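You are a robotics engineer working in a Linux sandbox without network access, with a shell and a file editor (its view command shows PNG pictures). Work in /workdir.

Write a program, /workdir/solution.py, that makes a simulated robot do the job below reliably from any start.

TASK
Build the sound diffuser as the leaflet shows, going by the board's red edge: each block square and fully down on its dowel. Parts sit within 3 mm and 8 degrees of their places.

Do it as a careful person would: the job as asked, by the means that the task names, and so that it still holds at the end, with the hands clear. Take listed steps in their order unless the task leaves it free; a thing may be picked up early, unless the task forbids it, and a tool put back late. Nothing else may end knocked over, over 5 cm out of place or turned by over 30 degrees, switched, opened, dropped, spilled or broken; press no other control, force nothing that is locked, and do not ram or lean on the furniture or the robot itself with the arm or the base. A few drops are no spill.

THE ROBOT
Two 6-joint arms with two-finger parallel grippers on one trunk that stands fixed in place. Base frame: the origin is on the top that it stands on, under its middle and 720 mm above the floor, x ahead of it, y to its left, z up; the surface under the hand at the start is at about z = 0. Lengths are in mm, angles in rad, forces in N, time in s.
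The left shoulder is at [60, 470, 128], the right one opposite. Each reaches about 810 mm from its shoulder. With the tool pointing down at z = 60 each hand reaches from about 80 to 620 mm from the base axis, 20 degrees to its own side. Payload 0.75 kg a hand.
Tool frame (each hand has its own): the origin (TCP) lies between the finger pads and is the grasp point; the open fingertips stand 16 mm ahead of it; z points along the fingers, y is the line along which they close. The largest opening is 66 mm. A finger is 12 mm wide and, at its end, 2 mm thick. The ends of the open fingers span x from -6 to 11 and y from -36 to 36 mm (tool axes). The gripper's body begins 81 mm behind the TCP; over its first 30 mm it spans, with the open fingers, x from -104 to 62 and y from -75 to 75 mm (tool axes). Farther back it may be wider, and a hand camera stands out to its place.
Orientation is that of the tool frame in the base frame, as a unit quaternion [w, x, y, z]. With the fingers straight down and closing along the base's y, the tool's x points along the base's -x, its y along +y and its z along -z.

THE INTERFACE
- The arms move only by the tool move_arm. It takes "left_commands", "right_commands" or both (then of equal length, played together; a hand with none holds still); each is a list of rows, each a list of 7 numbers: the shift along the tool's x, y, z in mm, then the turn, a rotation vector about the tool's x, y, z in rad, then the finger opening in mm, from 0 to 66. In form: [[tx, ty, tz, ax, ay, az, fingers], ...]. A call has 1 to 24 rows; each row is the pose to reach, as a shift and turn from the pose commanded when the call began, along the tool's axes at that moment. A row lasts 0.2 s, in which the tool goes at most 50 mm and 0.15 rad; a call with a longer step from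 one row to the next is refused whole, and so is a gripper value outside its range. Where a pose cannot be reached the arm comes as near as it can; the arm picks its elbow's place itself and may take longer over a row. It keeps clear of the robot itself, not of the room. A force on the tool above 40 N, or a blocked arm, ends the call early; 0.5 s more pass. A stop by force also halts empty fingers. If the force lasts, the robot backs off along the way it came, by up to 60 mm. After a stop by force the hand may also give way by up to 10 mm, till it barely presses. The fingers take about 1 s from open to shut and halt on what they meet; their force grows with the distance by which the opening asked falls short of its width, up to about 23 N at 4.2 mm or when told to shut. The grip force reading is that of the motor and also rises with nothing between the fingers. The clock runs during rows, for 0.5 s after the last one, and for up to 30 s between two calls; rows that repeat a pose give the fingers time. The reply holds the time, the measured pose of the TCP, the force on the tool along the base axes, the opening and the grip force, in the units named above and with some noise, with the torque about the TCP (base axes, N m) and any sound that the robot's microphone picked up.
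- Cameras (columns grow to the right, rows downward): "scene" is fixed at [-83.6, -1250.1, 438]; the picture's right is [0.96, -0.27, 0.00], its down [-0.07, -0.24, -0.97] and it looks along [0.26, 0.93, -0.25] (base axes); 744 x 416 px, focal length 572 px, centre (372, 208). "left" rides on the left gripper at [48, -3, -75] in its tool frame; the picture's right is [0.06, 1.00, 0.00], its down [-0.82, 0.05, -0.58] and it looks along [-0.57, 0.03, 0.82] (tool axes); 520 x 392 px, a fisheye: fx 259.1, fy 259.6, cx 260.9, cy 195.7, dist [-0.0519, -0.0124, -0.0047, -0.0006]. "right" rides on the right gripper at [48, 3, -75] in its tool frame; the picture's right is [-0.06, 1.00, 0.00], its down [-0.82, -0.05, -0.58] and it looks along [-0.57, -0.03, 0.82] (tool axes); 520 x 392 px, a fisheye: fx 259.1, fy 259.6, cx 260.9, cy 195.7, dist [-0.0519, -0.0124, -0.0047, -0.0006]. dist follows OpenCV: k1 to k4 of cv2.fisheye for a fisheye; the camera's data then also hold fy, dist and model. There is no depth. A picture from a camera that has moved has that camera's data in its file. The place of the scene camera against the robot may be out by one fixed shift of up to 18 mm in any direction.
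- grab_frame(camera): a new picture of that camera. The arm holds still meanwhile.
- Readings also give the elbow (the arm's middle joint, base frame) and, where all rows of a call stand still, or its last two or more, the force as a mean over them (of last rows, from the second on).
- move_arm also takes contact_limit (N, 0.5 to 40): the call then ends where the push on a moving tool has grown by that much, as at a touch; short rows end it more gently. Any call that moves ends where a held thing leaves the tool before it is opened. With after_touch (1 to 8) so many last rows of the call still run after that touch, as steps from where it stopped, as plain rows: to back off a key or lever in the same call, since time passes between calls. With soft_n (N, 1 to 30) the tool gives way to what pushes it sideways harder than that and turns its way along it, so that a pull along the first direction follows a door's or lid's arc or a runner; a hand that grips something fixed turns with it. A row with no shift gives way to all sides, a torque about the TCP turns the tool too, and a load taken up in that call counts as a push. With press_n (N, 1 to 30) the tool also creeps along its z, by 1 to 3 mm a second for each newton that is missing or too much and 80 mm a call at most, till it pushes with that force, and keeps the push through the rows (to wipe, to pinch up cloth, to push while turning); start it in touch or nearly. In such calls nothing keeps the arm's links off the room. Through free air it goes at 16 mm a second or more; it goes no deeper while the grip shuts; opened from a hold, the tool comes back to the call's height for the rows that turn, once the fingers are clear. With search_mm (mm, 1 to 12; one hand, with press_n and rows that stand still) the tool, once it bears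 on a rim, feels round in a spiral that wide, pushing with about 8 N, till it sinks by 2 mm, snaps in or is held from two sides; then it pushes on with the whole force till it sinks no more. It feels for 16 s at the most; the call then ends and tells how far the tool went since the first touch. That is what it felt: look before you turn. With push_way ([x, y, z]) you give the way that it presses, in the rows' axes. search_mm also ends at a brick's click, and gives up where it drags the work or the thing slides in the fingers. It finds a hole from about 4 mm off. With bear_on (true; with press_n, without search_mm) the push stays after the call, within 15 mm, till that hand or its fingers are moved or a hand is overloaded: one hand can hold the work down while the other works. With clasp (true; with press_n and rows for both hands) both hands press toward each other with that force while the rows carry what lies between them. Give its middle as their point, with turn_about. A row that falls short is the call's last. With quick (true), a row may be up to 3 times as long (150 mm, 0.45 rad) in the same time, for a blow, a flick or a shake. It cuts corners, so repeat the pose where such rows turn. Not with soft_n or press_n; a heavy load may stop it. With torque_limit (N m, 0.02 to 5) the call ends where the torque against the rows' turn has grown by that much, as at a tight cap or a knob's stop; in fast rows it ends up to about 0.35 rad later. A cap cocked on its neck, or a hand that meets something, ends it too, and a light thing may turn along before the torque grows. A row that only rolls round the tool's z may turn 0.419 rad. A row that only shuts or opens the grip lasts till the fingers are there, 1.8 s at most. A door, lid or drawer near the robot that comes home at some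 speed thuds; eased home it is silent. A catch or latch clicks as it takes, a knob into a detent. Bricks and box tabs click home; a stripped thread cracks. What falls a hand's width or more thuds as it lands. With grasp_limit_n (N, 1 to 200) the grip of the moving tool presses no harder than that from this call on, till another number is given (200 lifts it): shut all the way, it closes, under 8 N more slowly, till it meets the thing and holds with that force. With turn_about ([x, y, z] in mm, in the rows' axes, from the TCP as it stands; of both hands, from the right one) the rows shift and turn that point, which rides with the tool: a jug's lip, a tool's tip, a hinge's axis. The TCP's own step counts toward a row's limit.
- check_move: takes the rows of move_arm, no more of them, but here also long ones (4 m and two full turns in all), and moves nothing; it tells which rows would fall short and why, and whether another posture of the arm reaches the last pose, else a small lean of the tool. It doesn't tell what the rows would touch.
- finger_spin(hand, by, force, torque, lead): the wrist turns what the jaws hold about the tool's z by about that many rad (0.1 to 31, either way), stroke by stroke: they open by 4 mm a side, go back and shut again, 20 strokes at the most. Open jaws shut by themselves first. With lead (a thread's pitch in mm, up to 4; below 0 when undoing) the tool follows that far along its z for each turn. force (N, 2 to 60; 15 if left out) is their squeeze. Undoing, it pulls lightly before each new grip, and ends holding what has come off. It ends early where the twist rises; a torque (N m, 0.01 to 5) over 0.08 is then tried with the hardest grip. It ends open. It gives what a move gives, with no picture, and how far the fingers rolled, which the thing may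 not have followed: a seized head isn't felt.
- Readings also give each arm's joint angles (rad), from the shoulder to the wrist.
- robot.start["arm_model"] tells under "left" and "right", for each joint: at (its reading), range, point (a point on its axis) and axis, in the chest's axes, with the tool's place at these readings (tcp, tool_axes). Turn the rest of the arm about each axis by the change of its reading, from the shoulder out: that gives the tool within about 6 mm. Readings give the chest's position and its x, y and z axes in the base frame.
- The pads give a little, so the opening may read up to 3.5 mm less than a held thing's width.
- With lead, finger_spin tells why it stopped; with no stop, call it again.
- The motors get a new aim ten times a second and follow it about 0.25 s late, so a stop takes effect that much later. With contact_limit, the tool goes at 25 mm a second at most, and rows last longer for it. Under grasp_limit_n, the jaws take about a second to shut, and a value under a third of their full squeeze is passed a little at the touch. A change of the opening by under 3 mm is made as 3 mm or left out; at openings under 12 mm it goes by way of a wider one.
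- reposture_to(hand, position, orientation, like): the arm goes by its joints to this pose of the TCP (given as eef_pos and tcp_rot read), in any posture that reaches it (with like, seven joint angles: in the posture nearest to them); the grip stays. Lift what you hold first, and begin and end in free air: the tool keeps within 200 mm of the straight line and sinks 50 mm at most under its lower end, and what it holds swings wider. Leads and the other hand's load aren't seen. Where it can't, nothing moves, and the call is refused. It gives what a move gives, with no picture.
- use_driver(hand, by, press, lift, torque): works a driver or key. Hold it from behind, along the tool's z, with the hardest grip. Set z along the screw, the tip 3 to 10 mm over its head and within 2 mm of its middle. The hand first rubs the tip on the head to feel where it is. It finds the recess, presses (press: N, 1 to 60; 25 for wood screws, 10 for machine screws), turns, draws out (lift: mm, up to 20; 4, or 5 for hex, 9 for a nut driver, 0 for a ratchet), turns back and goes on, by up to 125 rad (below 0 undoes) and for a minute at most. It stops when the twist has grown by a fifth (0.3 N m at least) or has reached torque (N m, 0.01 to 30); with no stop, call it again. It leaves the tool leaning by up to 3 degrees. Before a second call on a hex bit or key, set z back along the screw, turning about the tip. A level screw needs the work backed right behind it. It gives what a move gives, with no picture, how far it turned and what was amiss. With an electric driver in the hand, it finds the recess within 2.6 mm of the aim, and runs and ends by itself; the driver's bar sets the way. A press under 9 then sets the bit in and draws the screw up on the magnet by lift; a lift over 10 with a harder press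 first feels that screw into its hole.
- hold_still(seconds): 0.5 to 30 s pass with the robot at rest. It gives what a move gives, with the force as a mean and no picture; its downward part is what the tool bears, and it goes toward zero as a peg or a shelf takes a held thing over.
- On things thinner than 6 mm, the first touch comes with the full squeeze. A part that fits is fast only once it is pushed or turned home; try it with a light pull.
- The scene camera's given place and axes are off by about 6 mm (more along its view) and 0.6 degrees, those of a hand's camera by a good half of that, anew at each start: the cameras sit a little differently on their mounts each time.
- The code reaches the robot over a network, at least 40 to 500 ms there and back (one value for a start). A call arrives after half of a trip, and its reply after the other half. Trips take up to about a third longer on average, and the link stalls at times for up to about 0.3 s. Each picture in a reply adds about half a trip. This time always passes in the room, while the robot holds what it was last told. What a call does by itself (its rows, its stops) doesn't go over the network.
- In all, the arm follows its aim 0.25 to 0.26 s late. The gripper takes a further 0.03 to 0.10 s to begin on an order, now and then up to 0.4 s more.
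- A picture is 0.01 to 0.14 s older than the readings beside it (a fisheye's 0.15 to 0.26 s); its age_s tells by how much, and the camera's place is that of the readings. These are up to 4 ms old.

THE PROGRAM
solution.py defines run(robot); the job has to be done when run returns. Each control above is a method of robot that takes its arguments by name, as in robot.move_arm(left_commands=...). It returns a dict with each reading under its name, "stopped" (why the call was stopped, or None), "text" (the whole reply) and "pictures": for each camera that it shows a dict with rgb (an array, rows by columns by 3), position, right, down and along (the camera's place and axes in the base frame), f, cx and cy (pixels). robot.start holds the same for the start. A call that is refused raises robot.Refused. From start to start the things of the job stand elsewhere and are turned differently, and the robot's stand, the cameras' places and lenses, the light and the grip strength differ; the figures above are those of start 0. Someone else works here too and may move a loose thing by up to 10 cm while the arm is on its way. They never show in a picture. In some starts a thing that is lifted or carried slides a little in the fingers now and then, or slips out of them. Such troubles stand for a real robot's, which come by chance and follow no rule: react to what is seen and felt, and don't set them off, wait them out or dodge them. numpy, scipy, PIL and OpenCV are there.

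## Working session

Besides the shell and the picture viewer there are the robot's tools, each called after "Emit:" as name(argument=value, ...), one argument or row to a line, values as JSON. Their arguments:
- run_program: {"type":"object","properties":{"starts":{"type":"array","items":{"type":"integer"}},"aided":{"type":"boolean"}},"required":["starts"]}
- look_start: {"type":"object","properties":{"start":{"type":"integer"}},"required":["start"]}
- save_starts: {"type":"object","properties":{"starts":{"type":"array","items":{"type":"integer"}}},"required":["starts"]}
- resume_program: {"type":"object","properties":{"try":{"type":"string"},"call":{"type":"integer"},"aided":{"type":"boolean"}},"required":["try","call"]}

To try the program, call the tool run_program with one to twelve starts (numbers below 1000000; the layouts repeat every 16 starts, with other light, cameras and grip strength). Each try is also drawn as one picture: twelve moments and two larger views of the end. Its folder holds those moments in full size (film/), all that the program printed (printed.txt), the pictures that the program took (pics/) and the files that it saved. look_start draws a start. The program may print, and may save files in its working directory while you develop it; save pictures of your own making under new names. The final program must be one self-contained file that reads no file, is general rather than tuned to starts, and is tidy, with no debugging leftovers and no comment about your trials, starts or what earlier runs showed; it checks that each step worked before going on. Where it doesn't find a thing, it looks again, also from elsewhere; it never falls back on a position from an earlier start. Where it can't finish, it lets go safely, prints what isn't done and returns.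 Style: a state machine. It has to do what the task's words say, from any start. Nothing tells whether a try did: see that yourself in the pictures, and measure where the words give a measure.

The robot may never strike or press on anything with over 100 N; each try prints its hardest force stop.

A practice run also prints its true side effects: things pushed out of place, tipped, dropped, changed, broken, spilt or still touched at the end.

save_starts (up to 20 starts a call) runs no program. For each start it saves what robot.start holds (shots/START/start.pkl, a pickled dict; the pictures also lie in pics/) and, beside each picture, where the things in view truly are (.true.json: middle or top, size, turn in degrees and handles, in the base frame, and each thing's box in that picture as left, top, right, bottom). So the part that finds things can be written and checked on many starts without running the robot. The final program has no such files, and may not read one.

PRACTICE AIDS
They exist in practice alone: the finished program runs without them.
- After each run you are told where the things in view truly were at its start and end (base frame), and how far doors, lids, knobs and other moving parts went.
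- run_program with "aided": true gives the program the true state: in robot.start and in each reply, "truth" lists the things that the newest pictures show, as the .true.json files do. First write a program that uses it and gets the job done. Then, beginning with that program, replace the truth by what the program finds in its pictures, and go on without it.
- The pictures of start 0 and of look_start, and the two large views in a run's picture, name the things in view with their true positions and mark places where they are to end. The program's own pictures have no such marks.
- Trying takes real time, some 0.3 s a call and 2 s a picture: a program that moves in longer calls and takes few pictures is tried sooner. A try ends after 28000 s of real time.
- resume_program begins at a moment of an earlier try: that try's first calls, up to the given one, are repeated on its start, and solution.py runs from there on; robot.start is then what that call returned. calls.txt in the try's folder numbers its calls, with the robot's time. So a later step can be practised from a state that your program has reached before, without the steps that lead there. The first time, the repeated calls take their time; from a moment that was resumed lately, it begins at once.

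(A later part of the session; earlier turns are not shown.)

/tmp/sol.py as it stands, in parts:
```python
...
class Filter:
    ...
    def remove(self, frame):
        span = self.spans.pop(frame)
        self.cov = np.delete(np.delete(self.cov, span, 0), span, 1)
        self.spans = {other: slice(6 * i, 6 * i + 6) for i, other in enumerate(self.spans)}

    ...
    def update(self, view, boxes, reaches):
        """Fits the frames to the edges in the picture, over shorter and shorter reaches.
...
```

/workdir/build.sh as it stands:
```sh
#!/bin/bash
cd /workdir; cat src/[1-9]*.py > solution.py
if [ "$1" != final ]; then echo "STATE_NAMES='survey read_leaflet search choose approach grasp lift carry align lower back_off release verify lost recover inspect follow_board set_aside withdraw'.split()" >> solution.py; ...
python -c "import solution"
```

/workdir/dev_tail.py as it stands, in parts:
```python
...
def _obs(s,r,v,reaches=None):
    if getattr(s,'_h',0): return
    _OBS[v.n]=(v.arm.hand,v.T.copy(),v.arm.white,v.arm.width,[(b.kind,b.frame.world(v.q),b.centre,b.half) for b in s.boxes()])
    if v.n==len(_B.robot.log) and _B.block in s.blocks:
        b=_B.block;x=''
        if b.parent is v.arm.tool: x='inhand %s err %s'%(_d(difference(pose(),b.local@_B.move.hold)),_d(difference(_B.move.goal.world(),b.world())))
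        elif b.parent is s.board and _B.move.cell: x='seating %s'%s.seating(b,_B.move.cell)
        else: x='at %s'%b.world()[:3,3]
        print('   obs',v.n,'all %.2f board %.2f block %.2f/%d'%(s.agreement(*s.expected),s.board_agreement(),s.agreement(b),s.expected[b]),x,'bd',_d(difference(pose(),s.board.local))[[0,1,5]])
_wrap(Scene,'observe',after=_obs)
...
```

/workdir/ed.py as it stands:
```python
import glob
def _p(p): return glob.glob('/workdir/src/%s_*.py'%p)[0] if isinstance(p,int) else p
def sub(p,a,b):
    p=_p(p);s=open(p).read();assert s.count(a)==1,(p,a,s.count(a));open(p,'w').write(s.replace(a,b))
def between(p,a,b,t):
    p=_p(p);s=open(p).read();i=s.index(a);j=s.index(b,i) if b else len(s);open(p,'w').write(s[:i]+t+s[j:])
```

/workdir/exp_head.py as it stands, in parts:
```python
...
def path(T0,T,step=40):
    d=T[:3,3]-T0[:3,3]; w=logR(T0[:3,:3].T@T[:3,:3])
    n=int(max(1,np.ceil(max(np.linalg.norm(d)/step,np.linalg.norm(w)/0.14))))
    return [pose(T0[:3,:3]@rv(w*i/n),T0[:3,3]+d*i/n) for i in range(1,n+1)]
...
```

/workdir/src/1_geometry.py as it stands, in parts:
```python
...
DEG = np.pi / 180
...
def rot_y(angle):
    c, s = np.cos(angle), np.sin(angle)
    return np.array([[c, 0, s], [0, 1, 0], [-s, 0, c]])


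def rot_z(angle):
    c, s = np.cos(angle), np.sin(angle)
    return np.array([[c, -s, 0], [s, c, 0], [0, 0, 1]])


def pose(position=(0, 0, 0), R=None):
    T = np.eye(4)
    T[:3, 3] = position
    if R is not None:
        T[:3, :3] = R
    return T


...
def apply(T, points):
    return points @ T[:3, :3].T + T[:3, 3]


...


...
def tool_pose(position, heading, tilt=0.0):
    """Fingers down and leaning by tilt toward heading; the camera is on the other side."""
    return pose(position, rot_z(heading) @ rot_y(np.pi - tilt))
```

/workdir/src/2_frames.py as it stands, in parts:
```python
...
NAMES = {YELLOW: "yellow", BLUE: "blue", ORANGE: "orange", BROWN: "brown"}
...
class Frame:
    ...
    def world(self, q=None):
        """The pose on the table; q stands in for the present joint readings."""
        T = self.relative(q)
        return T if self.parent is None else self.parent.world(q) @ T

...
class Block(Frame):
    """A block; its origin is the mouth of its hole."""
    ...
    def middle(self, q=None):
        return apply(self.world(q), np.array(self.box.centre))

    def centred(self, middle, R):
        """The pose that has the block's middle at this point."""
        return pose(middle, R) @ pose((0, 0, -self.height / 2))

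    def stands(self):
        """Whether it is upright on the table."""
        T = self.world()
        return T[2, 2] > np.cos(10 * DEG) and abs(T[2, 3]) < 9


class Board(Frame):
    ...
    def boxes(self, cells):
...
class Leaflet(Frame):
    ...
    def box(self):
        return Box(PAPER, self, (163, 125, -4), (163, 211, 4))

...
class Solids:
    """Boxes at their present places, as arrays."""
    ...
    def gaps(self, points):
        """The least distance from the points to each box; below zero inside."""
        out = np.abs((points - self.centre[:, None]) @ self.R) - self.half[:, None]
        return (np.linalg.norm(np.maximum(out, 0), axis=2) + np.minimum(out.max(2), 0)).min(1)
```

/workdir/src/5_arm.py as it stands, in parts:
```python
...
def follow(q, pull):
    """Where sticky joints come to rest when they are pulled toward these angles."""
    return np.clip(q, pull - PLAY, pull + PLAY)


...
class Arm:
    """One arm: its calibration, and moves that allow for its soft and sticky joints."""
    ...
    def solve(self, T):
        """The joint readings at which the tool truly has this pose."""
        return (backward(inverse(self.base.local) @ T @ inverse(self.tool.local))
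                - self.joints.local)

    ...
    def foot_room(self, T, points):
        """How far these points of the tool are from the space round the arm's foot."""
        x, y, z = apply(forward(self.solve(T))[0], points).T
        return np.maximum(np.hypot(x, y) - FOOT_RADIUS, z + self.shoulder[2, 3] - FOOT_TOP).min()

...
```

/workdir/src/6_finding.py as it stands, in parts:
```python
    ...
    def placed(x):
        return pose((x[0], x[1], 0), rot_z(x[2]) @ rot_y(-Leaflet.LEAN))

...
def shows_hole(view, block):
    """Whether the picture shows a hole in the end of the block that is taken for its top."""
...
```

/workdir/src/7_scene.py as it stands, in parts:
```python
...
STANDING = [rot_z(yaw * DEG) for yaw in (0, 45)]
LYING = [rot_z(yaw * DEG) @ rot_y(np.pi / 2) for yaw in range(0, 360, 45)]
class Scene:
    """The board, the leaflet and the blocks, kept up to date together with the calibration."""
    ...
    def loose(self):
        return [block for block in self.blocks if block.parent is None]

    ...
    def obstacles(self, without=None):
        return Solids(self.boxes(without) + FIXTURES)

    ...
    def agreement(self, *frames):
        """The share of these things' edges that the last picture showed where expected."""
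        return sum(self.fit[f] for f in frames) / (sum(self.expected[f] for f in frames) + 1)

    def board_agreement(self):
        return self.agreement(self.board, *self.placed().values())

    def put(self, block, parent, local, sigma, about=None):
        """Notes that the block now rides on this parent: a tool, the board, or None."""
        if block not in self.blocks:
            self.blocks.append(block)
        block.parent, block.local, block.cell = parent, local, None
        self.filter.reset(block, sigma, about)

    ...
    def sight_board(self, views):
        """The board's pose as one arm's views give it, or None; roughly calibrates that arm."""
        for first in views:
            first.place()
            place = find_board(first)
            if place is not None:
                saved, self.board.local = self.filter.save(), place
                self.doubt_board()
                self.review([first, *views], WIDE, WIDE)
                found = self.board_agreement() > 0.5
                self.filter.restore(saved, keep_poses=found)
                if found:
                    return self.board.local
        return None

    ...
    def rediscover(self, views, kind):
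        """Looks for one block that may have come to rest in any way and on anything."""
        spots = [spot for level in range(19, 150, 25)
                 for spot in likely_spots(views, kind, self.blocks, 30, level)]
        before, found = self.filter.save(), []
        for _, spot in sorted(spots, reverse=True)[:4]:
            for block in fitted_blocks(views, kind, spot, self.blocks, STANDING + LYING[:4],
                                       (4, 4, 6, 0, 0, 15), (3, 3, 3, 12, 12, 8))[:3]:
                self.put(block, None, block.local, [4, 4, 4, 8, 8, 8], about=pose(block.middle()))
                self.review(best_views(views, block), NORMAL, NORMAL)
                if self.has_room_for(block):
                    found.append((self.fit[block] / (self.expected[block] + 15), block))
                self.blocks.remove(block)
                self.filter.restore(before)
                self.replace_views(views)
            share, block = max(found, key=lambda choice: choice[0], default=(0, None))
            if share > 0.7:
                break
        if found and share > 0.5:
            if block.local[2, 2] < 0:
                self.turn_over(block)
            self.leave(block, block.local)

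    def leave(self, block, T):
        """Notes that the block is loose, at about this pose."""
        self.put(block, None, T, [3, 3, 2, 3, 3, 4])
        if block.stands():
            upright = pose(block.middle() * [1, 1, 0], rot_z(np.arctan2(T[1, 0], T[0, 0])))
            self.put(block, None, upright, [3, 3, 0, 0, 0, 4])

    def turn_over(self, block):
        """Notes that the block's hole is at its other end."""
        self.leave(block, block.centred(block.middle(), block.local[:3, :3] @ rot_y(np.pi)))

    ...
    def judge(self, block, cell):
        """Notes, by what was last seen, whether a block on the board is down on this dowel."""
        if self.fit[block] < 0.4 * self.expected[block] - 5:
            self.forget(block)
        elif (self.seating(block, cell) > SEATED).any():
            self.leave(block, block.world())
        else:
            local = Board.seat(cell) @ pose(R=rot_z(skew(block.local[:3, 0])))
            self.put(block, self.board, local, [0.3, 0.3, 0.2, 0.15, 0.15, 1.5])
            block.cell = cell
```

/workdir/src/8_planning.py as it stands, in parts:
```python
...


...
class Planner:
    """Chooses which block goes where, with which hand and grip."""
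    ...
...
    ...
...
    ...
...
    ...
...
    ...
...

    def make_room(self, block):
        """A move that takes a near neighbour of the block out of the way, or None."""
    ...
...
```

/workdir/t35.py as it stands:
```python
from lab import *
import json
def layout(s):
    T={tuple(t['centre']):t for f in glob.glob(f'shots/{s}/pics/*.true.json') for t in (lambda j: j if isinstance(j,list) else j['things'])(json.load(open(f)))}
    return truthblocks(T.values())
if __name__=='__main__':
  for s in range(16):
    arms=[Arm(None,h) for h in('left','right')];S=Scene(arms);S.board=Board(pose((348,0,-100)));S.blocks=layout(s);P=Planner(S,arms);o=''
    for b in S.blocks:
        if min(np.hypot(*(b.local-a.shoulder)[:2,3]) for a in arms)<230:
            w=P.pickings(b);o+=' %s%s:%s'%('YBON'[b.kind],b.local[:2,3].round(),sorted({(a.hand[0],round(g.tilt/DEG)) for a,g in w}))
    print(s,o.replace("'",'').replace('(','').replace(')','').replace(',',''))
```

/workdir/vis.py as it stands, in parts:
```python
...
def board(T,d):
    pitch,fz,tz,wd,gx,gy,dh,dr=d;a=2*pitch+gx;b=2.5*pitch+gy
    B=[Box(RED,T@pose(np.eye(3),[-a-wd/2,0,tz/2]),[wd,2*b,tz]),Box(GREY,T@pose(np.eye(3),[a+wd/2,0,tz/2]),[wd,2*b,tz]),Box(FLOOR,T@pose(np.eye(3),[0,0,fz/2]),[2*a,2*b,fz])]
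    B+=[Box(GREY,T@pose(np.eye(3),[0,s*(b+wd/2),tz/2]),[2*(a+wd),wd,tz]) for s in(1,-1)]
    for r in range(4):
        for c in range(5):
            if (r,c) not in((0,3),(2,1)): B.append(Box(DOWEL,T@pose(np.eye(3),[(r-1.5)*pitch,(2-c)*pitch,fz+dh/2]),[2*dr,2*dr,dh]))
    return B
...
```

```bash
sub(7,"STANDING = [","SEATED = [2.8, 2.5, 4, 6]  # the limits for what Scene.seating gives\nSTANDING = [")
sub(1,"def grid(",'''def skew(direction):
    """The angle about z from the nearest of the x and y axes to this direction."""
    return (np.arctan2(direction[1], direction[0]) + np.pi / 4) % (np.pi / 2) - np.pi / 4


def grid(''')
E
python /tmp/e.py && cat > src/8_planning.py <<'E'


# ---------------------------------------------------------------- planning

Grip = namedtuple("Grip", "arm tilt depth")
Move = namedtuple("Move", "cost arm block hold goal cell")
QUARTERS = [pose(R=rot_z(k * np.pi / 2)) for k in range(4)]
RELAY_COST = 4


def hold_of(block, grip):
    """The tool's pose in the frame of a block that it holds with this grip."""
    return tool_pose((0, 0, block.height - grip.depth), 0, grip.tilt * DEG)


def opening_for(hold):
    return OPEN if abs(skew(hold[:3, 1])) < 8 * DEG else WIDE_OPEN


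def hand_points(opening):
    """Points over the fingers, the gripper's body and the cameras, in the tool's frame."""
    sections = [(16, -3, 10, 3), (0, -6, 14, 8), (-12, -9, 18, 12), (-25, -12, 22, 16),
                (-38, -16, 26, 20), (-50, -20, 30, 26), (-62, -23, 30, 40)]
    finger = np.concatenate([grid(np.linspace(low, high, 3), np.linspace(0, out, 3), [z])
                             for z, low, high, out in sections]) + [0, opening / 2, 0]
    return np.r_[finger, finger * [1, -1, 1],
                 grid(range(-30, 31, 15), range(-75, 76, 15), [-78]),
                 grid(range(-104, -30, 15), range(-30, 31, 15), [-81, -125]),
                 grid((34, 48, 62), (-18, 0, 18), [-60, -90])]


HANDS = {opening: hand_points(opening) for opening in (OPEN, WIDE_OPEN)}


def grip_cost(block, grip):
    """Leaning hides the foot of a tall block from the camera, and a deep grip is firmer."""
    return min((grip.tilt / 22) ** 4, 3) * block.height / 100 + 0.4 * (grip.depth < 10)


def cheapest(moves):
    return min(moves, key=lambda move: move.cost, default=None)


def neighbours(scene, cell):
    """The placed blocks round a cell, each with the way in which it lies."""
    return [((Board.seat(other) - Board.seat(cell))[:2, 3], block)
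            for other, block in scene.placed().items()
            if cell and np.abs(np.subtract(other, cell)).max() == 1]


class Planner:
    """Chooses which block goes where, with which hand and grip."""

    def __init__(self, scene, arms):
        self.scene, self.arms = scene, arms
        self.grips = [Grip(*grip) for grip in itertools.product(arms, (0, 10, 20, 28, -12), (6, 15))]
        self.stops = []  # tool poses at which a move has failed

    def awkwardness(self, arm, place, hold, obstacles, rise=25):
        """What it costs to come straight down to a hold on a block at this place; may be inf."""
        T, hand = place @ hold, HANDS[opening_for(hold)]
        q = np.array([arm.solve(raised(T, height)) for height in (0, rise)])
        slack = min((q - JOINT_LOW).min(), (JOINT_HIGH - q).min())
        if slack < 0 or arm.elbow_room(q[1]) < 0 or T[2, 2] > -0.45:
            return np.inf
        gap = min(obstacles.gaps(apply(T, hand)).min(), arm.foot_room(T, hand))
        if gap < 2.5:
            return np.inf
        stops = sum((np.abs(difference(T, stop)) < [25, 25, 150, 0.1, 0.1, 0.1]).all()
                    for stop in self.stops)
        return 6 / min(gap, 25) + 0.15 / (slack + 0.1) + 0.1 * abs(q[0, 5]) + 3 * stops

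    def ways(self, block, place, grips, turns=QUARTERS, rise=25):
        """For each grip that suits the block at this place: the cost and the best of the turns."""
        obstacles, ways = self.scene.obstacles(without=block), {}
        for grip in grips:
            costs = [self.awkwardness(grip.arm, place, turn @ hold_of(block, grip), obstacles, rise)
                     for turn in turns]
            if np.isfinite(min(costs)):
                ways[grip] = min(costs), turns[np.argmin(costs)]
        return ways

    def pickings(self, block):
        return self.ways(block, block.world(), self.grips)

    def rough_pickings(self, block):
        """The pickings and those that reach in toward an arm's foot, however the block stands."""
        ways = self.pickings(block)
        for arm in self.arms:
            x, y, _ = apply(inverse(block.world()), arm.base.local[:3, 3])
            turns = [pose(R=rot_z(np.arctan2(-y, -x))) @ pose((out, 0, 0)) for out in (4, 9)]
            inward = self.ways(block, block.world(), [Grip(arm, -24, 6)], turns)
            ways.update({grip: (cost + 3, turn) for grip, (cost, turn) in inward.items()})
        return ways

    def settings(self, block, cell):
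        rise = max([DOWEL_LENGTH] + [other.height for _, other in neighbours(self.scene, cell)])
        place = raised(self.scene.board.world() @ Board.seat(cell), 4)
        return self.ways(block, place, self.grips, rise=rise + 4)

    @staticmethod
    def joined(block, pickings, settings, place, parent=None, cell=None):
        """The cheapest move that picks and sets with one grip, or None."""
        moves = []
        for grip in (grip for grip in pickings if grip in settings):
            (first, taken), (second, given) = pickings[grip], settings[grip]
            moves.append(Move(first + second + grip_cost(block, grip), grip.arm, block,
                              taken @ hold_of(block, grip),
                              Frame(place @ given @ inverse(taken), parent), cell))
        return cheapest(moves)

    def free_places(self, block, turns):
        """Poses for the block on the table with room around them, those between the arms first."""
        obstacles = Solids(self.scene.boxes() + FIXTURES[1:])
        half = np.abs(turns[0]) @ block.box.half
        spots = grid(range(110, 480, 20), range(-300, 301, 20), [15])
        room = np.array([obstacles.gaps(spot[None]).min() for spot in spots]) - half[:2].max()
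        order = np.argsort(np.hypot(spots[:, 0] - 60, 470 + np.abs(spots[:, 1]))
                           - 3 * np.minimum(room, 56))
        return [block.centred((*spots[i, :2], half[2]), R)
                for i in order[room[order] > 26][:60] for R in turns]

    def relay(self, block, pickings, onward=None, turns=STANDING):
        """A move to a free place from which one of the onward ways can follow, or None."""
        onward = dict.fromkeys(self.grips, (0, pose())) if onward is None else onward
        moves = []
        for place in self.free_places(block, turns):
            move = self.joined(block, pickings, self.ways(block, place, pickings), place)
            after = move and self.joined(block, self.ways(block, place, onward), onward, place)
            if after:
                moves.append(move._replace(cost=move.cost + after.cost))
            if len(moves) == 6:
                break
        return cheapest(moves)

    def next_move(self):
        """The next move, or None: strays are stood up first, then blocks go in from low to tall."""
        scene = self.scene
        for block in scene.loose():
            if not block.stands():
                return self.stand_up(block) or self.make_room(block)
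        kind = min((scene.plan[cell] for cell in scene.open_cells()), key=HEIGHTS.get)
        blocks = [block for block in scene.loose() if block.kind == kind]
        cells = [cell for cell in scene.open_cells() if scene.plan[cell] == kind]
        pickings = [self.pickings(block) for block in blocks]
        settings = [self.settings(blocks[0], cell) for cell in cells]
        moves, costs = {}, np.zeros((len(blocks), len(cells)))
        for (i, block), (j, cell) in itertools.product(enumerate(blocks), enumerate(cells)):
            move = self.joined(block, pickings[i], settings[j], Board.seat(cell), scene.board, cell)
            costs[i, j] = RELAY_COST + min([cost + grip_cost(block, grip) for grip, (cost, _)
                                            in settings[j].items()], default=100)
            if move and move.cost < costs[i, j]:
                moves[i, j], costs[i, j] = move, move.cost
        pairs = sorted(zip(*linear_sum_assignment(costs)), key=lambda pair: costs[pair])
        for i, j in pairs:
            move = moves.get((i, j)) or self.relay(blocks[i], self.rough_pickings(blocks[i]),
                                                   settings[j])
            if move:
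                return move
        return self.make_room(blocks[pairs[0][0]])

    def stand_up(self, block):
        """A move that stands the block on the table, or lays it down so that this can follow."""
        grips = [Grip(arm, sign * tilt, np.interp(tilt, (60, 120), (15, block.height - 15)))
                 for arm in self.arms for sign in (-1, 1) for tilt in range(35, 150, 10)]
        pickings = self.ways(block, block.world(), self.grips + grips)
        righting = {grip: (0, pose()) for grip in grips if grip.tilt in (-35, -45, 45)}
        return self.relay(block, pickings) or self.relay(block, pickings, righting, LYING)

    def make_room(self, block):
        """A move that takes a near neighbour of the block out of the way, or None."""
        def distance(other):
            return np.linalg.norm((other.middle() - block.middle())[:2])

        for other in sorted(self.scene.loose(), key=distance)[1:4]:
            move = self.relay(other, self.pickings(other)) if distance(other) < 120 else None
            if move:
                return move
        return None

    def put_down(self, block, arm):
        """A move that frees the hand of the block that it holds, or None."""
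        obstacles, hold = self.scene.obstacles(without=block), inverse(block.local)
        moves = [Move(self.awkwardness(arm, place @ turn, hold, obstacles) + extra,
                      arm, block, hold, Frame(place @ turn), None)
                 for turns, extra in ((STANDING, 0), (LYING, RELAY_COST))
                 for place in self.free_places(block, turns) for turn in QUARTERS]
        return cheapest(move for move in moves if np.isfinite(move.cost))

    def route(self, arm, end, held=None):
        """Stations that take the hand up, clear across and down to the end."""
        obstacles, start, points = self.scene.obstacles(without=held), arm.tool.world(), HANDS[OPEN]
        if held:
            outline = grid(*[(-1, 0, 1)] * 2, np.linspace(-1, 1, 5)) * held.box.half
            points = np.r_[points, apply(held.local, outline + held.box.centre)]
        choices = []
        for height, detour in itertools.product(range(70, 290, 20), (0, 90, 180)):
            over = [raised(T, max(0, height - T[2, 3])) for T in (start, end)]
            if detour:
                over.insert(1, pose((-detour, 0, 0)) @ arm.line(*over, [0.5])[0])
            choices.append((height + detour, over))
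        best = -np.inf, None
        for _, over in sorted(choices, key=lambda choice: choice[0]):
            gap = min(min(obstacles.gaps(apply(T, points)).min(), arm.foot_room(T, points))
                      for pair in zip(over, over[1:]) for T in arm.line(*pair, np.linspace(0, 1, 14)))
            best = max(best, (gap, over), key=lambda choice: choice[0])
            if gap > 25:
                break
        over = [T for T in best[1]
                if min(np.abs(T - start).max(), np.abs(T - end).max()) > 1]
        return [*over, end]
E
cat > src/9_states.py <<'E'


# ---------------------------------------------------------------- the state machine

# Where the left hand looks from: x, y, z, heading and tilt. The right hand mirrors them.
MIDDLE_OUTLOOKS = [(300, 70, 235, 70, 10), (320, 50, 205, 90, 5), (270, 40, 200, 25, 0),
                   (250, 130, 170, 50, 20), (320, 90, 200, -5, 35), (330, 0, 200, 0, 45),
                   (380, 160, 175, 125, 20)]
SIDE_OUTLOOKS = [(430, 270, 230, 0, 0), (490, 350, 220, 10, 10), (380, 400, 230, 90, 0),
                 (250, 320, 230, 0, 0), (140, 200, 230, 90, 0), (170, 80, 215, 80, 5)]
PARKED = (290, 330, 230, 30, 0)
HOVER = 5  # how far over a dowel or a neighbour's top a block is lined up
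DOWEL_GATE = 12.5  # the height at which a block that misses its dowel comes to rest
PROBES = [(0, 0), (0, 0), (0, 0), (-1.3, 0), (0, 1.3), (0, -1.3), (1.3, 0)]  # the aim of each try


class GiveUp(Exception):
    """A step has failed too often."""


class Builder:
    """Each state is a method that does one step, checks it and returns the next state."""

    def __init__(self, robot):
        self.robot = robot
        self.arms = [Arm(robot, "left"), Arm(robot, "right")]
        self.scene = Scene(self.arms)
        self.planner = Planner(self.scene, self.arms)
        self.arm, self.move, self.block = self.arms[0], None, None
        self.views = []
        self.gates, self.misses = [], 0  # the heights at which the held block may yet catch
        self.tries, self.given_up = Counter(), False

    def run(self):
        state = self.survey
        while state:
            try:
                state = state()
            except (Blocked, self.robot.Refused):
                state = self.report if state == self.withdraw else self.recover
            except GiveUp as reason:
                print(f"Giving up: {reason}.")
                state = self.set_aside if self.held() and not self.given_up else self.withdraw
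                self.given_up = True

    # ------------------------------------------------------------ shared steps

    def attempt(self, trouble, limit, subject=None):
        self.tries[trouble, subject] += 1
        if self.tries[trouble, subject] > limit:
            raise GiveUp(trouble)
        return self.tries[trouble, subject] - 1

    def held(self):
        return self.block if self.block and self.block.parent is self.arm.tool else None

    def still_holding(self):
        return SIDE - 4.5 < self.arm.width < opening_for(self.move.hold) - 10

    def go(self, T):
        self.arm.travel(*self.planner.route(self.arm, T, self.held()))

    def use(self, arm):
        """Makes this the working arm; the other one waits at its own side."""
        if arm is not self.arm:
            self.go(self.arm.outlook(*PARKED))
            self.arm = arm

    def look(self, reaches=NORMAL):
        view = self.arm.picture()
        self.scene.observe(view, reaches)
        return view

    def tour(self, arm, outlooks):
        """The views from those of these tool poses where the hand has room."""
        self.use(arm)
        views, obstacles = [], self.scene.obstacles()
        for T in outlooks:
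            if obstacles.gaps(apply(arm.leaned_into_reach(T), HANDS[OPEN])).min() > 20:
                self.go(T)
                views.append(arm.picture())
        return views

    def circuit(self, place, height):
        """An arm and its poses for looking at a place from several sides."""
        arm = self.arm if self.arm.side * place[1] > -20 else self.arms[int(place[1] < 0)]
        x, y, _ = place - arm.shoulder[:3, 3]
        headings = np.arctan2(y, x) + np.array([110, 35, -35, -110]) * DEG
        return arm, [tool_pose((*place[:2], height) - 50 * rot_z(heading)[:, 0], heading, 12 * DEG)
                     for heading in headings]

    def search_tours(self):
        """Arms and poses to look from: round the places where blocks were, then all over."""
        for place in self.scene.last_seen[-2:]:
            yield self.circuit(place, 215)
        for turn in (0, 25):
            for arm in sorted(self.arms, key=lambda arm: arm is not self.arm):
                for outlooks in (SIDE_OUTLOOKS, MIDDLE_OUTLOOKS):
                    yield arm, [arm.outlook(x, y, max(z, 215), heading - turn, tilt)
                                for x, y, z, heading, tilt in outlooks]

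    def height(self):
        return -difference(self.block.world(), self.move.goal.world())[2]

    def target(self, height):
        """Where the held block should be at this height: a little clear of the neighbours."""
        ways = [(0, 0)] + [way for way, other in neighbours(self.scene, self.move.cell)
                           if DOWEL_GATE + 10 < height < other.height + 20]
        aside = PROBES[self.misses] - 1.5 * np.sign(np.max(ways, 0) + np.min(ways, 0))
        return pose(self.scene.board.world()[:3, :3] @ [*aside, height]) @ self.move.goal.world()

    def sink(self, height):
        """Lowers the held block to this height; False if it rests on something above that."""
        for _ in range(2):
            goal = self.target(height)
            if self.height() < DOWEL_GATE - 2:
                goal[:2, 3] = self.block.world()[:2, 3]
            self.arm.nudge(self.block, goal, square=False)
            if self.height() < height + 2:
                return True
        return False

    def hold_serves(self):
        """False if the block has slid so far that the hand cannot bring it to its goal."""
        slide = np.abs(difference(pose(), self.block.local @ self.move.hold)) / Frame.UNITS
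        return slide.max() < 6 or np.isfinite(self.planner.awkwardness(
            self.arm, raised(self.move.goal.world(), 4), inverse(self.block.local),
            self.scene.obstacles(without=self.block)))

    # ------------------------------------------------------------ finding things

    def survey(self):
        turn = 25 * self.attempt("the board is not found", 3)
        for arm in self.arms:
            arm.reposture(arm.outlook(*PARKED))
        tours = {}
        for self.arm in self.arms:
            tours[self.arm] = views = []
            for x, y, z, heading, tilt in [*MIDDLE_OUTLOOKS, *SIDE_OUTLOOKS, PARKED]:
                self.arm.travel(self.arm.outlook(x, y + turn, z, heading - turn, tilt))
                views.append(self.arm.picture())
            self.arm.white = white_of(views)
            for view in views:
                view.develop(self.arm.white)
        middle = len(MIDDLE_OUTLOOKS)
        sightings = {arm: self.scene.sight_board(views[:middle]) for arm, views in tours.items()}
        if any(place is None for place in sightings.values()):
            return self.survey
        self.views = [view for pair in zip(*tours.values()) for view in pair]
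        self.scene.calibrate(self.views[:2 * middle], sightings)
        return self.read_leaflet

    def read_leaflet(self):
        scene, views = self.scene, self.views[:2 * len(MIDDLE_OUTLOOKS)]
        scene.leaflet = find_leaflet(views, scene.blocks)
        scene.take_stock(self.views)
        for aside in (0, 70, -70, 140, -140, 210, -210):
            x, y = scene.leaflet.world()[:2, 3] if scene.leaflet else (450, 0)
            self.use(self.arms[int(y + aside < 0)])
            heading = -np.arctan2(aside, 250) if scene.leaflet else 0
            self.go(tool_pose((x - 120, y + aside, 175), heading, 35 * DEG))
            views.append(self.look())
            scene.leaflet = find_leaflet(views, scene.blocks)
            if scene.leaflet:
                scene.plan = read_plan(views, scene.leaflet, scene.cells, scene.blocks)
            if scene.plan:
                return self.choose
        raise GiveUp("the leaflet cannot be read")

    def search(self):
        self.attempt("the blocks are not where they are seen", 20)
        scene, views = self.scene, []
        for arm, outlooks in self.search_tours():
            for view in self.tour(arm, outlooks):
                scene.observe(view)
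                scene.drop_vanished(view)
                views.append(view)
            for kind in scene.missing().elements():
                scene.rediscover(views, kind)
            if not scene.missing():
                scene.last_seen.clear()
                return self.choose
        raise GiveUp("a block is not found")

    def follow_board(self):
        self.attempt("the board is not where it is seen", 5)
        arm, outlooks = self.circuit(self.scene.board.local[:3, 3], 215)
        views = self.tour(arm, outlooks + [arm.outlook(*MIDDLE_OUTLOOKS[2])])
        if self.scene.sight_board(views) is None:
            return self.follow_board
        self.scene.doubt_board()
        self.scene.review(views, NORMAL)
        self.board_lost = False
        return self.choose

    # ------------------------------------------------------------ moving one block

    def choose(self):
        if self.given_up:
            return self.withdraw
        if self.board_lost:
            return self.follow_board
        if not self.scene.open_cells():
            return self.inspect
        if self.scene.missing():
            return self.search
        self.move = self.planner.next_move()
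        if self.move is None:
            raise GiveUp("the next block cannot be brought to its place")
        self.block = self.move.block
        self.attempt("a block does not get to its place", 10, self.block)
        return self.approach

    def approach(self):
        scene, block = self.scene, self.block
        self.use(self.move.arm)
        self.arm.opening = opening_for(self.move.hold)
        for move, rise in ((self.go, 78), (self.arm.travel, 38)):
            move(raised(block.world() @ self.move.hold, rise))
            scene.filter.loosen(block, [2, 2, 0, 0, 0, 3], about=pose(block.middle()))
            view = self.look(WIDE)
            if scene.agreement(block) < 0.55:
                scene.forget(block)
            elif shows_hole(view, block):
                scene.turn_over(block)
                return self.choose
            scene.drop_vanished(view)
            if block not in scene.blocks or scene.missing():
                return self.choose
        return self.grasp

    def grasp(self):
        arm, T = self.arm, self.block.world() @ self.move.hold
        arm.travel(raised(T, 3), pace=0.4)
        arm.steer(arm.tool, T, within=1.5, height_within=1.5)
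        arm.set_fingers(SHUT)
        if not self.still_holding():
            arm.set_fingers(opening_for(self.move.hold))
            return self.recover
        self.scene.take(self.block, arm, self.move.hold)
        return self.lift

    def lift(self):
        self.arm.travel(raised(self.arm.tool.world(), 30), pace=0.5)
        if not self.still_holding():
            return self.lost
        self.scene.observe_holding(self.arm.picture(), self.block)
        return self.carry if self.hold_serves() else self.set_aside

    def carry(self):
        tops = {other.height for _, other in neighbours(self.scene, self.move.cell)}
        self.gates, self.misses = sorted(tops | {DOWEL_GATE}, reverse=True), 0
        self.go(self.target(self.gates[0] + 16) @ inverse(self.block.local))
        return self.align

    def align(self):
        if not self.still_holding():
            return self.lost
        self.scene.observe_holding(self.arm.picture(), self.block)
        if self.move.cell and self.scene.board_agreement() < 0.4:
            self.board_lost = True
            return self.set_aside
        if not self.hold_serves():
            return self.set_aside
        self.arm.steer(self.block, self.target(self.gates[0] + HOVER), within=0.9)
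        return self.lower

    def lower(self):
        first, last = self.gates[0] - 4, self.gates[1] + HOVER + 3 if self.gates[1:] else -0.5
        for height in np.linspace(first, last, 2 + int((first - last) / 10)):
            if not self.sink(height):
                return self.release if self.height() < DOWEL_GATE / 2 else self.back_off
        self.gates, self.misses = self.gates[1:], 0
        return self.align if self.gates else self.release

    def back_off(self):
        self.arm.steer(self.block, self.target(self.gates[0] + HOVER + 7), within=3, height_within=3)
        self.scene.filter.loosen(self.scene.board, [1, 1, 0, 0, 0, 0.4])
        if self.misses == len(PROBES) - 1:
            self.planner.stops.append(self.arm.tool.world())
            return self.set_aside
        self.misses += 1
        return self.align

    def release(self):
        scene, arm, block = self.scene, self.arm, self.block
        place = block.world()
        arm.set_fingers(opening_for(self.move.hold))
        if self.move.cell:
            scene.put(block, scene.board, self.move.goal.local, [1, 1, 4, 2, 2, 4])
            scene.filter.loosen(scene.board, [0.5, 0.5, 0, 0, 0, 0.2])
        else:
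            scene.leave(block, place)
        arm.travel(raised(arm.tool.world(), 50), pace=0.5)
        return self.verify if self.move.cell else self.choose

    def verify(self):
        self.look(NARROW)
        self.scene.judge(self.block, self.move.cell)
        return self.choose

    # ------------------------------------------------------------ mishaps and the end

    def set_aside(self):
        self.attempt("the blocks keep having to be put down", 10)
        move = self.planner.put_down(self.block, self.arm)
        if move is None:
            raise GiveUp("there is no place to put a block down")
        self.move = move
        return self.carry

    def lost(self):
        self.scene.forget(self.block)
        self.block = None
        self.arm.travel(raised(self.arm.tool.world(), 40))
        self.arm.set_fingers(OPEN)
        return self.choose

    def recover(self):
        self.attempt("the arm keeps being stopped", 15)
        arm = self.arm
        self.planner.stops.append(arm.tool.world())
        rise = np.clip(200 - arm.tool.world()[2, 3], 10, 60)
        arm.travel(raised(arm.tool.world(), rise), pace=0.5)
        arm.reposture(arm.tool.world())
        if self.held():
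            return self.carry if self.still_holding() else self.lost
        if self.block and self.block.parent is self.scene.board and not self.block.cell:
            return self.verify
        return self.choose if self.scene.plan else self.survey

    def inspect(self):
        self.attempt("the finished diffuser does not look right", 4)
        scene = self.scene
        views = self.tour(*self.circuit(scene.board.local[:3, 3], 200))
        for block in scene.placed().values():
            scene.filter.loosen(block, [0, 0, 2, 0, 0, 2])
        scene.review(views, NORMAL)
        if scene.board_agreement() < 0.4:
            return self.follow_board
        for cell, block in scene.placed().items():
            scene.judge(block, cell)
        return self.choose if scene.open_cells() else self.withdraw

    def withdraw(self):
        arm = self.arm
        while self.held():
            goal = raised(arm.tool.world(), -8)
            arm.nudge(arm.tool, goal, square=False)
            if arm.tool.world()[2, 3] > goal[2, 3] + 5:
                self.scene.leave(self.block, self.block.world())
        arm.set_fingers(max(OPEN, arm.opening))
        self.go(arm.outlook(*PARKED))
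        return self.report

    def report(self):
        if not self.scene.plan:
            print("Not done: no block is set.")
        for cell in self.scene.plan.keys() - self.scene.placed().keys():
            print(f"Not done: the {NAMES[self.scene.plan[cell]]} block in row {cell[0] + 1} from "
                  f"the red edge, column {cell[1] + 1} from the left.")


def run(robot):
    Builder(robot).run()
E
python - <<'E'
import sys;sys.path.insert(0,'/workdir')
from ed import *
sub(9,"self.tries, self.given_up = Counter(), False","self.tries = Counter()\n        self.board_lost = self.given_up = False")
sub('/workdir/build.sh','finish inspect press relocate_board reseat withdraw','inspect follow_board set_aside withdraw')
sub('/workdir/summ.py',"press='P',relocate_board='D',reseat='R'","set_aside='P',follow_board='D'")
sub('/workdir/build.sh','cat dev_tail.py >> solution.py; fi','cat dev_tail.py $1 >> solution.py; fi')
E
cat > dev_drop.py <<'E'
# forced drops for testing the recovery
_rng=np.random.default_rng();_n=[0,0];_carry=Builder.carry
def carry(s):
    _n[0]+=bool(s.move.cell)
    if s.move.cell and _n[0]%4==2:
        st=s.planner.route(s.arm,s.target(60)@inverse(s.block.local),s.block) if s.gates is not None else 0
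        tops=[o.height for _,o in neighbours(s.scene,s.move.cell)]+[12]
        st=s.planner.route(s.arm,s.target(max(tops)+16)@inverse(s.block.local),s.block)
        a=st[0] if len(st)>1 and np.hypot(*(st[0]-s.arm.tool.world())[:2,3])<5 else s.arm.tool.world();b=st[1] if a is st[0] else st[0]
        f=_rng.uniform(.2,1);s.arm.travel(a,s.arm.line(a,b,[f])[0]);print('DROP',s.block.world()[:3,3].round())
        s.arm.opening=50;s.arm.travel(s.arm.line(a,b,[min(1,f+.15)])[0]);s.arm.travel(raised(s.arm.tool.world(),20));s.arm.set_fingers(SHUT)
        return s.lost
    return _carry(s)
Builder.carry=carry
def _rd(s,r,views,kind):
    b=s.blocks[-1];print('REDISC',len(views),NAMES[kind],'none' if s.missing()[kind] else '%s z%s'%(b.middle().round(),b.world()[:3,2]))
_wrap(Scene,'rediscover',after=_rd)
_wrap(Scene,'turn_over',after=lambda s,r,b: print('FLIP'))
E
./build.sh dev_drop.py && python t30.py 019_start32 019_start40 019_start38; grep -h "inhand" runs/01[679]*/printed.txt | awk '{print}' | sed -E 's/ +/ /g; s/\[ /[/g' | awk '{split($0,a,"err \\["); split(a[2],b," "); if (b[1]*b[1]+b[2]*b[2]<400) print $6}' | sort -n | awk 'NR<=40{printf "%s ",$1} END{print NR}'
```

```text
019_start32 end
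64 -------------------- Counter({2: 5, 1: 5, 3: 4, 0: 4}) [ 470.2  -218.68] 21 [array([ 63.05, 472.92, 131.25]), array([  57.38, -471.44,  129.55])]
019_start40 end
64 BON-BYNBYOO-ONYBNYOB Counter({2: 5, 1: 5, 3: 4, 0: 4}) [482.38 -68.34] 19 [array([ 61.61, 476.2 , 130.54]), array([  59.79, -469.14,  129.18])]
019_start38 end
64 BON-BYNBYOO-ONYBNYOB Counter({2: 5, 1: 5, 3: 4, 0: 4}) [519.21  17.82] 22 [array([ 58.92, 476.61, 128.4 ]), array([  59.65, -469.82,  130.24])]
0.56 0.58 0.61 0.62 0.62 0.63 0.64 0.65 0.65 0.65 0.66 0.66 0.66 0.67 0.67 0.67 0.68 0.68 0.68 0.68 0.68 0.68 0.68 0.69 0.69 0.70 0.70 0.70 0.72 0.72 0.72 0.72 0.73 0.73 0.73 0.73 0.73 0.73 0.74 0.74 1087
```

```bash
cd /workdir && export OMP_NUM_THREADS=1 && python - <<'E'
import sys;sys.path.insert(0,'/workdir')
from ed import *
between(7,"    def board_agreement(","    def put(",'''    def contradicted(self, *frames):
        """Whether enough of these things should have shown, and too little did."""
        return sum(self.expected[f] for f in frames) > 12 and self.agreement(*frames) < 0.4

    def diffuser(self):
        return [self.board, *self.placed().values()]

''')
sub(7,"found = self.board_agreement() > 0.5","found = self.agreement(*self.diffuser()) > 0.5")
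sub(7,"if self.fit[block] < 0.4 * self.expected[block] - 5:","if self.contradicted(block):")
sub(9,"self.scene.board_agreement() < 0.4","self.scene.contradicted(*self.scene.diffuser())")
sub(9,"if scene.board_agreement() < 0.4","if scene.contradicted(*scene.diffuser())")
sub('/workdir/dev_tail.py',"s.board_agreement()","s.agreement(*s.diffuser())")
E
cat > t40.py <<'E'
from t35 import *
def d(m): return 'None' if m is None else '%s cost %.1f tilt %.0f skew %.0f hold %s -> %s z%s'%(m.arm.hand,m.cost,np.arctan2(m.hold[2,0],-m.hold[2,2])/-DEG,skew(m.hold[:3,1])/DEG,m.hold[:3,3].round(),m.goal.world()[:3,3].round(),m.goal.world()[:3,2].round(1))
arms=[Arm(None,h) for h in('left','right')];S=Scene(arms);S.board.local=pose((348,-50,0));S.blocks=layout(8);P=Planner(S,arms)
b=min(S.blocks,key=lambda b:np.hypot(*(b.local[:2,3]-(179,-405))));print(d(P.relay(b,P.rough_pickings(b))))
S.blocks=S.blocks[8:];rng=np.random.default_rng(0)
for i in range(16):
    b=Block(i%4,pose());S.blocks.append(b)
    while 1:
        R=rot_z(rng.uniform(0,7))@rot_y(np.pi/2 if i<14 and i!=12 else np.pi);h=np.abs(R)@b.box.half;b.local=b.centred((rng.uniform(150,520),rng.uniform(-380,380),h[2]),R)
        if Solids(S.boxes(b)).gaps(b.middle()[None]).min()>60: break
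    print(NAMES[b.kind],b.middle().round(),R[:,2].round(1))
    for k in range(3):
        t=time.time();m=P.stand_up(b);print('   ',d(m),'%.1fs'%(time.time()-t))
        if m is None: break
        b.local=m.goal.world()
        if b.stands(): break
    S.blocks.remove(b)
E
./build.sh dev_drop.py; python t40.py
```

```text
None
yellow [162. 175.  19.] [ 1.  -0.3  0. ]
    left cost 9.2 tilt -115 skew -0 hold [ 0.  0. 15.] -> [161. -11.  19.] z[-0.7  0.7  0. ] 0.6s
    right cost 7.9 tilt 55 skew 0 hold [ 0.  0. 15.] -> [  95. -100.   19.] z[1. 0. 0.] 1.7s
    right cost 7.9 tilt 55 skew 0 hold [ 0.  0. 15.] -> [95.  0. 19.] z[1. 0. 0.] 1.9s
blue [458. 218.  19.] [0.8 0.6 0. ]
    left cost 10.8 tilt 85 skew 0 hold [ 0.  0. 30.] -> [91. 19. 19.] z[ 0.7 -0.7  0. ] 0.4s
    right cost 4.8 tilt 55 skew 0 hold [ 0.  0. 40.] -> [190.  40.   0.] z[0. 0. 1.] 0.5s
orange [ 474. -335.   19.] [-0.1  1.   0. ]
    right cost 12.9 tilt -135 skew -0 hold [ 0.  0. 15.] -> [138.  32.  19.] z[-0.7  0.7  0. ] 0.5s
    left cost 5.6 tilt 55 skew 0 hold [ 0.  0. 65.] -> [170. -40.   0.] z[0. 0. 1.] 0.4s
brown [ 223. -311.   19.] [-1.   0.3  0. ]
    right cost 6.2 tilt 55 skew 0 hold [ 0.  0. 90.] -> [130.   0.   0.] z[0. 0. 1.] 0.4s
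yellow [503.  -0.  19.] [-1.   0.1  0. ]
    left cost 9.9 tilt 65 skew 0 hold [ 0.  0. 15.] -> [95.  0. 19.] z[1. 0. 0.] 0.2s
    right cost 8.1 tilt 55 skew 0 hold [ 0.  0. 15.] -> [201. -31.  19.] z[-0.7  0.7  0. ] 1.5s
    right cost 8.0 tilt 55 skew 0 hold [ 0.  0. 15.] -> [95. 20. 19.] z[1. 0. 0.] 1.8s
blue [379. 376.  19.] [-1.   0.2  0. ]
    left cost 10.7 tilt -95 skew -0 hold [ 0.  0. 25.] -> [111. -19.  19.] z[0.7 0.7 0. ] 0.3s
    left cost 4.7 tilt 55 skew 0 hold [ 0.  0. 40.] -> [170. 100.   0.] z[0. 0. 1.] 0.4s
orange [346. 217.  19.] [-0.9 -0.3  0. ]
    left cost 12.3 tilt -115 skew -0 hold [ 0.  0. 19.] -> [158.  12.  19.] z[-0.7  0.7  0. ] 1.0s
    left cost 5.7 tilt 55 skew 0 hold [ 0.  0. 65.] -> [130. -80.   0.] z[0. 0. 1.] 0.4s
brown [193. 174.  19.] [1.  0.2 0. ]
    left cost 13.8 tilt -115 skew -0 hold [ 0.  0. 21.] -> [167.   3.  19.] z[-0.7  0.7  0. ] 1.5s
    left cost 6.4 tilt 55 skew 0 hold [ 0.  0. 90.] -> [130. -80.   0.] z[0. 0. 1.] 0.4s
yellow [ 508. -369.   19.] [1.  0.2 0. ]
    right cost 8.4 tilt 55 skew 0 hold [ 0.  0. 15.] -> [95.  0. 19.] z[1. 0. 0.] 0.6s
    right cost 8.1 tilt 55 skew 0 hold [ 0.  0. 15.] -> [201. -31.  19.] z[-0.7  0.7  0. ] 1.5s
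    right cost 8.0 tilt 55 skew 0 hold [ 0.  0. 15.] -> [95. 20. 19.] z[1. 0. 0.] 1.8s
blue [ 234. -285.   19.] [ 1.  -0.1  0. ]
    right cost 10.8 tilt 85 skew 0 hold [ 0.  0. 30.] -> [111. -19.  19.] z[0.7 0.7 0. ] 0.7s
    left cost 4.7 tilt 55 skew 0 hold [ 0.  0. 40.] -> [170. 100.   0.] z[0. 0. 1.] 0.4s
orange [ 487. -347.   19.] [-1.   0.3  0. ]
    right cost 12.4 tilt -115 skew -0 hold [ 0.  0. 19.] -> [158. -12.  19.] z[-0.7 -0.7  0. ] 0.9s
    right cost 5.7 tilt 55 skew 0 hold [ 0.  0. 65.] -> [130.  80.   0.] z[0. 0. 1.] 0.4s
brown [197. 277.  19.] [0.9 0.3 0. ]
    left cost 13.9 tilt -115 skew -0 hold [ 0.  0. 21.] -> [167.   3.  19.] z[-0.7  0.7  0. ] 1.4s
    left cost 6.4 tilt 55 skew 0 hold [ 0.  0. 90.] -> [130. -80.   0.] z[0. 0. 1.] 0.5s
yellow [511. 210.  15.] [-0. -0. -1.]
    None 0.1s
blue [ 267. -241.   19.] [0.8 0.6 0. ]
    right cost 10.2 tilt 65 skew 0 hold [ 0.  0. 38.] -> [111. -19.  19.] z[0.7 0.7 0. ] 0.4s
    left cost 4.7 tilt 55 skew 0 hold [ 0.  0. 40.] -> [170. 100.   0.] z[0. 0. 1.] 0.4s
orange [493. 189.  40.] [ 0.  0. -1.]
    left cost 11.4 tilt -135 skew 0 hold [ 0.  0. 15.] -> [138. -32.  19.] z[-0.7 -0.7  0. ] 1.2s
    right cost 5.6 tilt 55 skew -0 hold [ 0.  0. 65.] -> [170.  40.   0.] z[0. 0. 1.] 0.4s
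brown [ 241. -273.   52.] [ 0. -0. -1.]
    right cost 11.2 tilt -125 skew 0 hold [ 0.  0. 15.] -> [ 202. -100.   19.] z[-1.  0.  0.] 1.7s
    right cost 6.1 tilt 55 skew -0 hold [ 0.  0. 90.] -> [130.   0.   0.] z[0. 0. 1.] 0.6s
```

```bash
cd /workdir && export OMP_NUM_THREADS=1 && python - <<'E'
import sys;sys.path.insert(0,'/workdir')
from ed import *
between(8,"        grips = [Grip(arm, sign * tilt","    def make_room(",'''        grips = [Grip(arm, sign * tilt, np.interp(tilt, (60, 120), (9, block.height - 9)))
                 for arm in self.arms for sign in (-1, 1) for tilt in range(35, 150, 5)]
        pickings, righting = self.ways(block, block.world(), self.grips + grips), {}
        for place in self.free_places(block, STANDING)[:20]:
            righting.update(self.ways(block, place, grips))
        return self.relay(block, pickings) or self.relay(block, pickings, righting, LYING)

''')
sub(8,"""        T, hand = place @ hold, HANDS[opening_for(hold)]
""","""        T, hand = place @ hold, HANDS[opening_for(hold)]
        if T[2, 2] > -np.cos(MOST_LEAN):
            return np.inf
""")
sub(8," < 0 or T[2, 2] > -0.45:"," < 0:")
sub(8,"RELAY_COST = 4\n","RELAY_COST = 4\nMOST_LEAN = 58 * DEG\n")
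E
cat > t41.py <<'E'
from t35 import *
a=Arm(None,'right');S=Scene([a]);S.board.local=pose((348,-50,0));S.blocks=layout(8)
b=min(S.blocks,key=lambda b:np.hypot(*(b.local[:2,3]-(179,-405))));O=S.obstacles(b);w=np.arctan2(65,119)
for t in(-35,-24,-15):
  for out in(4,9):
    T=tool_pose(np.array([179,-405,24])+out*rot_z(w)[:,0],w,t*DEG);q=a.solve(T);H=HANDS[66];print(t,out,q,a.foot_room(T,H),O.gaps(apply(T,H)).min())
E
python t41.py; python t40.py | cut -c1-100 | grep -v "^$" | sed -E 's/skew \S+ hold \[[^]]*\]//; s/ +/ /g'
```

```text
-35 4 [ 0.5   0.04  2.45 -0.    1.27 -0.  ] 9.602741551263122 -9.76884310237387
-35 9 [ 0.5   0.05  2.43 -0.    1.27 -0.  ] 14.436359450613736 -11.988564754963926
-24 4 [ 0.5  -0.12  2.54 -0.    1.13  0.  ] 11.269384161305226 -8.035764617184348
-24 9 [ 0.5  -0.1   2.53  0.    1.14  0.  ] 13.336086326194547 -10.347254500731271
-15 4 [ 0.5  -0.25  2.63 -0.    1.03 -0.  ] 5.755397110829833 -2.1811540671726313
-15 9 [ 0.5  -0.23  2.61  0.    1.03  0.  ] 9.378863742265068 -4.677188761247635
None
yellow [162. 175. 19.] [ 1. -0.3 0. ]
 left cost 9.8 tilt -130 -> [139. -11. 19.] z[0.7 0.7 0. ] 1.3s
 left cost 6.7 tilt 55 -> [110. 100. 0.] z[0. 0. 1.] 1.3s
blue [458. 218. 19.] [0.8 0.6 0. ]
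 left cost 10.8 tilt -90 -> [111. -19. 19.] z[0.7 0.7 0. ] 1.3s
 left cost 4.9 tilt 50 -> [170. 100. 0.] z[0. 0. 1.] 1.3s
orange [ 474. -335. 19.] [-0.1 1. 0. ]
 right cost 10.9 tilt -130 -> [110. -80. 19.] z[1. 0. 0.] 1.7s
 right cost 5.8 tilt 55 -> [130. 20. 0.] z[0. 0. 1.] 1.4s
brown [ 223. -311. 19.] [-1. 0.3 0. ]
 right cost 6.4 tilt 50 -> [150. 0. 0.] z[0. 0. 1.] 1.3s
yellow [503. -0. 19.] [-1. 0.1 0. ]
 left cost 11.1 tilt 60 -> [95. 0. 19.] z[1. 0. 0.] 1.1s
 right cost 6.6 tilt 55 -> [190. -20. 0.] z[0. 0. 1.] 1.5s
blue [379. 376. 19.] [-1. 0.2 0. ]
 left cost 10.6 tilt -90 -> [111. -19. 19.] z[0.7 0.7 0. ] 1.3s
 left cost 4.9 tilt 50 -> [170. 100. 0.] z[0. 0. 1.] 1.3s
orange [346. 217. 19.] [-0.9 -0.3 0. ]
 left cost 12.4 tilt -115 -> [158. 12. 19.] z[-0.7 0.7 0. ] 1.8s
 left cost 6.1 tilt 50 -> [130. -80. 0.] z[0. 0. 1.] 1.3s
brown [193. 174. 19.] [1. 0.2 0. ]
 left cost 13.2 tilt -120 -> [167. -3. 19.] z[-0.7 -0.7 0. ] 2.6s
 right cost 6.5 tilt 50 -> [130. 80. 0.] z[0. 0. 1.] 1.3s
yellow [ 508. -369. 19.] [1. 0.2 0. ]
 right cost 7.2 tilt 55 -> [150. 0. 0.] z[0. 0. 1.] 1.3s
blue [ 234. -285. 19.] [ 1. -0.1 0. ]
 right cost 10.5 tilt -120 -> [189. -19. 19.] z[-0.7 0.7 0. ] 1.5s
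 right cost 5.2 tilt 50 -> [110. -80. 0.] z[0. 0. 1.] 1.5s
orange [ 487. -347. 19.] [-1. 0.3 0. ]
 right cost 12.2 tilt -120 -> [158. 12. 19.] z[-0.7 0.7 0. ] 1.9s
 left cost 6.1 tilt 50 -> [130. -80. 0.] z[0. 0. 1.] 1.3s
brown [197. 277. 19.] [0.9 0.3 0. ]
 left cost 13.3 tilt -120 -> [167. -3. 19.] z[-0.7 -0.7 0. ] 2.6s
 right cost 6.5 tilt 50 -> [130. 80. 0.] z[0. 0. 1.] 1.3s
yellow [511. 210. 15.] [-0. -0. -1.]
 left cost 10.7 tilt -130 -> [161. 11. 19.] z[-0.7 -0.7 0. ] 1.7s
 left cost 6.8 tilt 55 -> [110. 100. 0.] z[0. 0. 1.] 1.3s
blue [ 267. -241. 19.] [0.8 0.6 0. ]
 right cost 10.4 tilt 65 -> [111. -19. 19.] z[0.7 0.7 0. ] 1.4s
 left cost 4.9 tilt 50 -> [170. 100. 0.] z[0. 0. 1.] 1.3s
orange [493. 189. 40.] [ 0. 0. -1.]
 left cost 10.3 tilt -130 -> [82. 88. 19.] z[ 0.7 -0.7 0. ] 3.0s
 right cost 5.6 tilt 50 -> [170. -40. 0.] z[0. 0. 1.] 1.4s
brown [ 241. -273. 52.] [ 0. -0. -1.]
 right cost 11.8 tilt -130 -> [147. 143. 19.] z[-0.7 0.7 0. ] 4.6s
 left cost 6.6 tilt 50 -> [150. 0. 0.] z[0. 0. 1.] 1.4s
```

```bash
cd /workdir && export OMP_NUM_THREADS=1 && python - <<'E'
import sys;sys.path.insert(0,'/workdir')
from ed import *
between(8,"    def stand_up(","    def put_down(",'''    def stand_up(self, block):
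        """A move that stands the block on the table, or lays it down so that this can follow."""
        pickings, righting = self.stray_pickings(block), {}
        for place in self.free_places(block, STANDING)[:20]:
            righting.update(self.ways(block, place, self.side_grips(block)))
        return self.relay(block, pickings) or self.relay(block, pickings, righting, LYING)

    def make_room(self, block, pickings_of):
        """A move that clears away a neighbour that keeps the hand from the block, or None."""
        scene, blocks = self.scene, self.scene.blocks
        near = sorted(scene.loose(), key=lambda other: np.linalg.norm(other.middle() - block.middle()))
        for others in itertools.chain(*(itertools.combinations(near[1:6], n) for n in (1, 2, 3))):
            scene.blocks = [other for other in blocks if other not in others]
            helps, scene.blocks = pickings_of(block), blocks
            for other in others if helps else ():
                move = self.relay(other, self.pickings(other))
                if move:
                    return move
        return None

''')
sub(8,"    def settings(",'''    def side_grips(self, block):
        return [Grip(arm, sign * tilt, np.interp(tilt, (60, 120), (9, block.height - 9)))
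                for arm in self.arms for sign in (-1, 1) for tilt in range(35, 150, 5)]

    def stray_pickings(self, block):
        return self.ways(block, block.world(), self.grips + self.side_grips(block))

    def settings(''')
sub(8,"self.make_room(block)\n","self.make_room(block, self.stray_pickings)\n")
sub(8,"self.make_room(blocks[pairs[0][0]])","self.make_room(blocks[pairs[0][0]], self.rough_pickings)")
sub(8,"[Grip(arm, -24, 6)], turns)","[Grip(arm, t, 6) for t in (-6, -14, -22)], turns)")
sub(7,"""            if block.local[2, 2] < 0:
                self.turn_over(block)
            self.leave(block, block.local)
""","""            self.leave(block, block.local)
            if any(shows_hole(view, block) for view in views):
                self.turn_over(block)
""")
E
sed -i 's/print(d(P.relay(b,P.rough_pickings(b))))/print(d(P.relay(b,P.rough_pickings(b))),d(P.make_room(b,P.rough_pickings)));sys.exit()/' t40.py; python t40.py; ./build.sh dev_drop.py
```

```text
None right cost 1.6 tilt 0 skew -0 hold [ 0.  0. 65.] -> [110. -80.   0.] z[0. 0. 1.]
```

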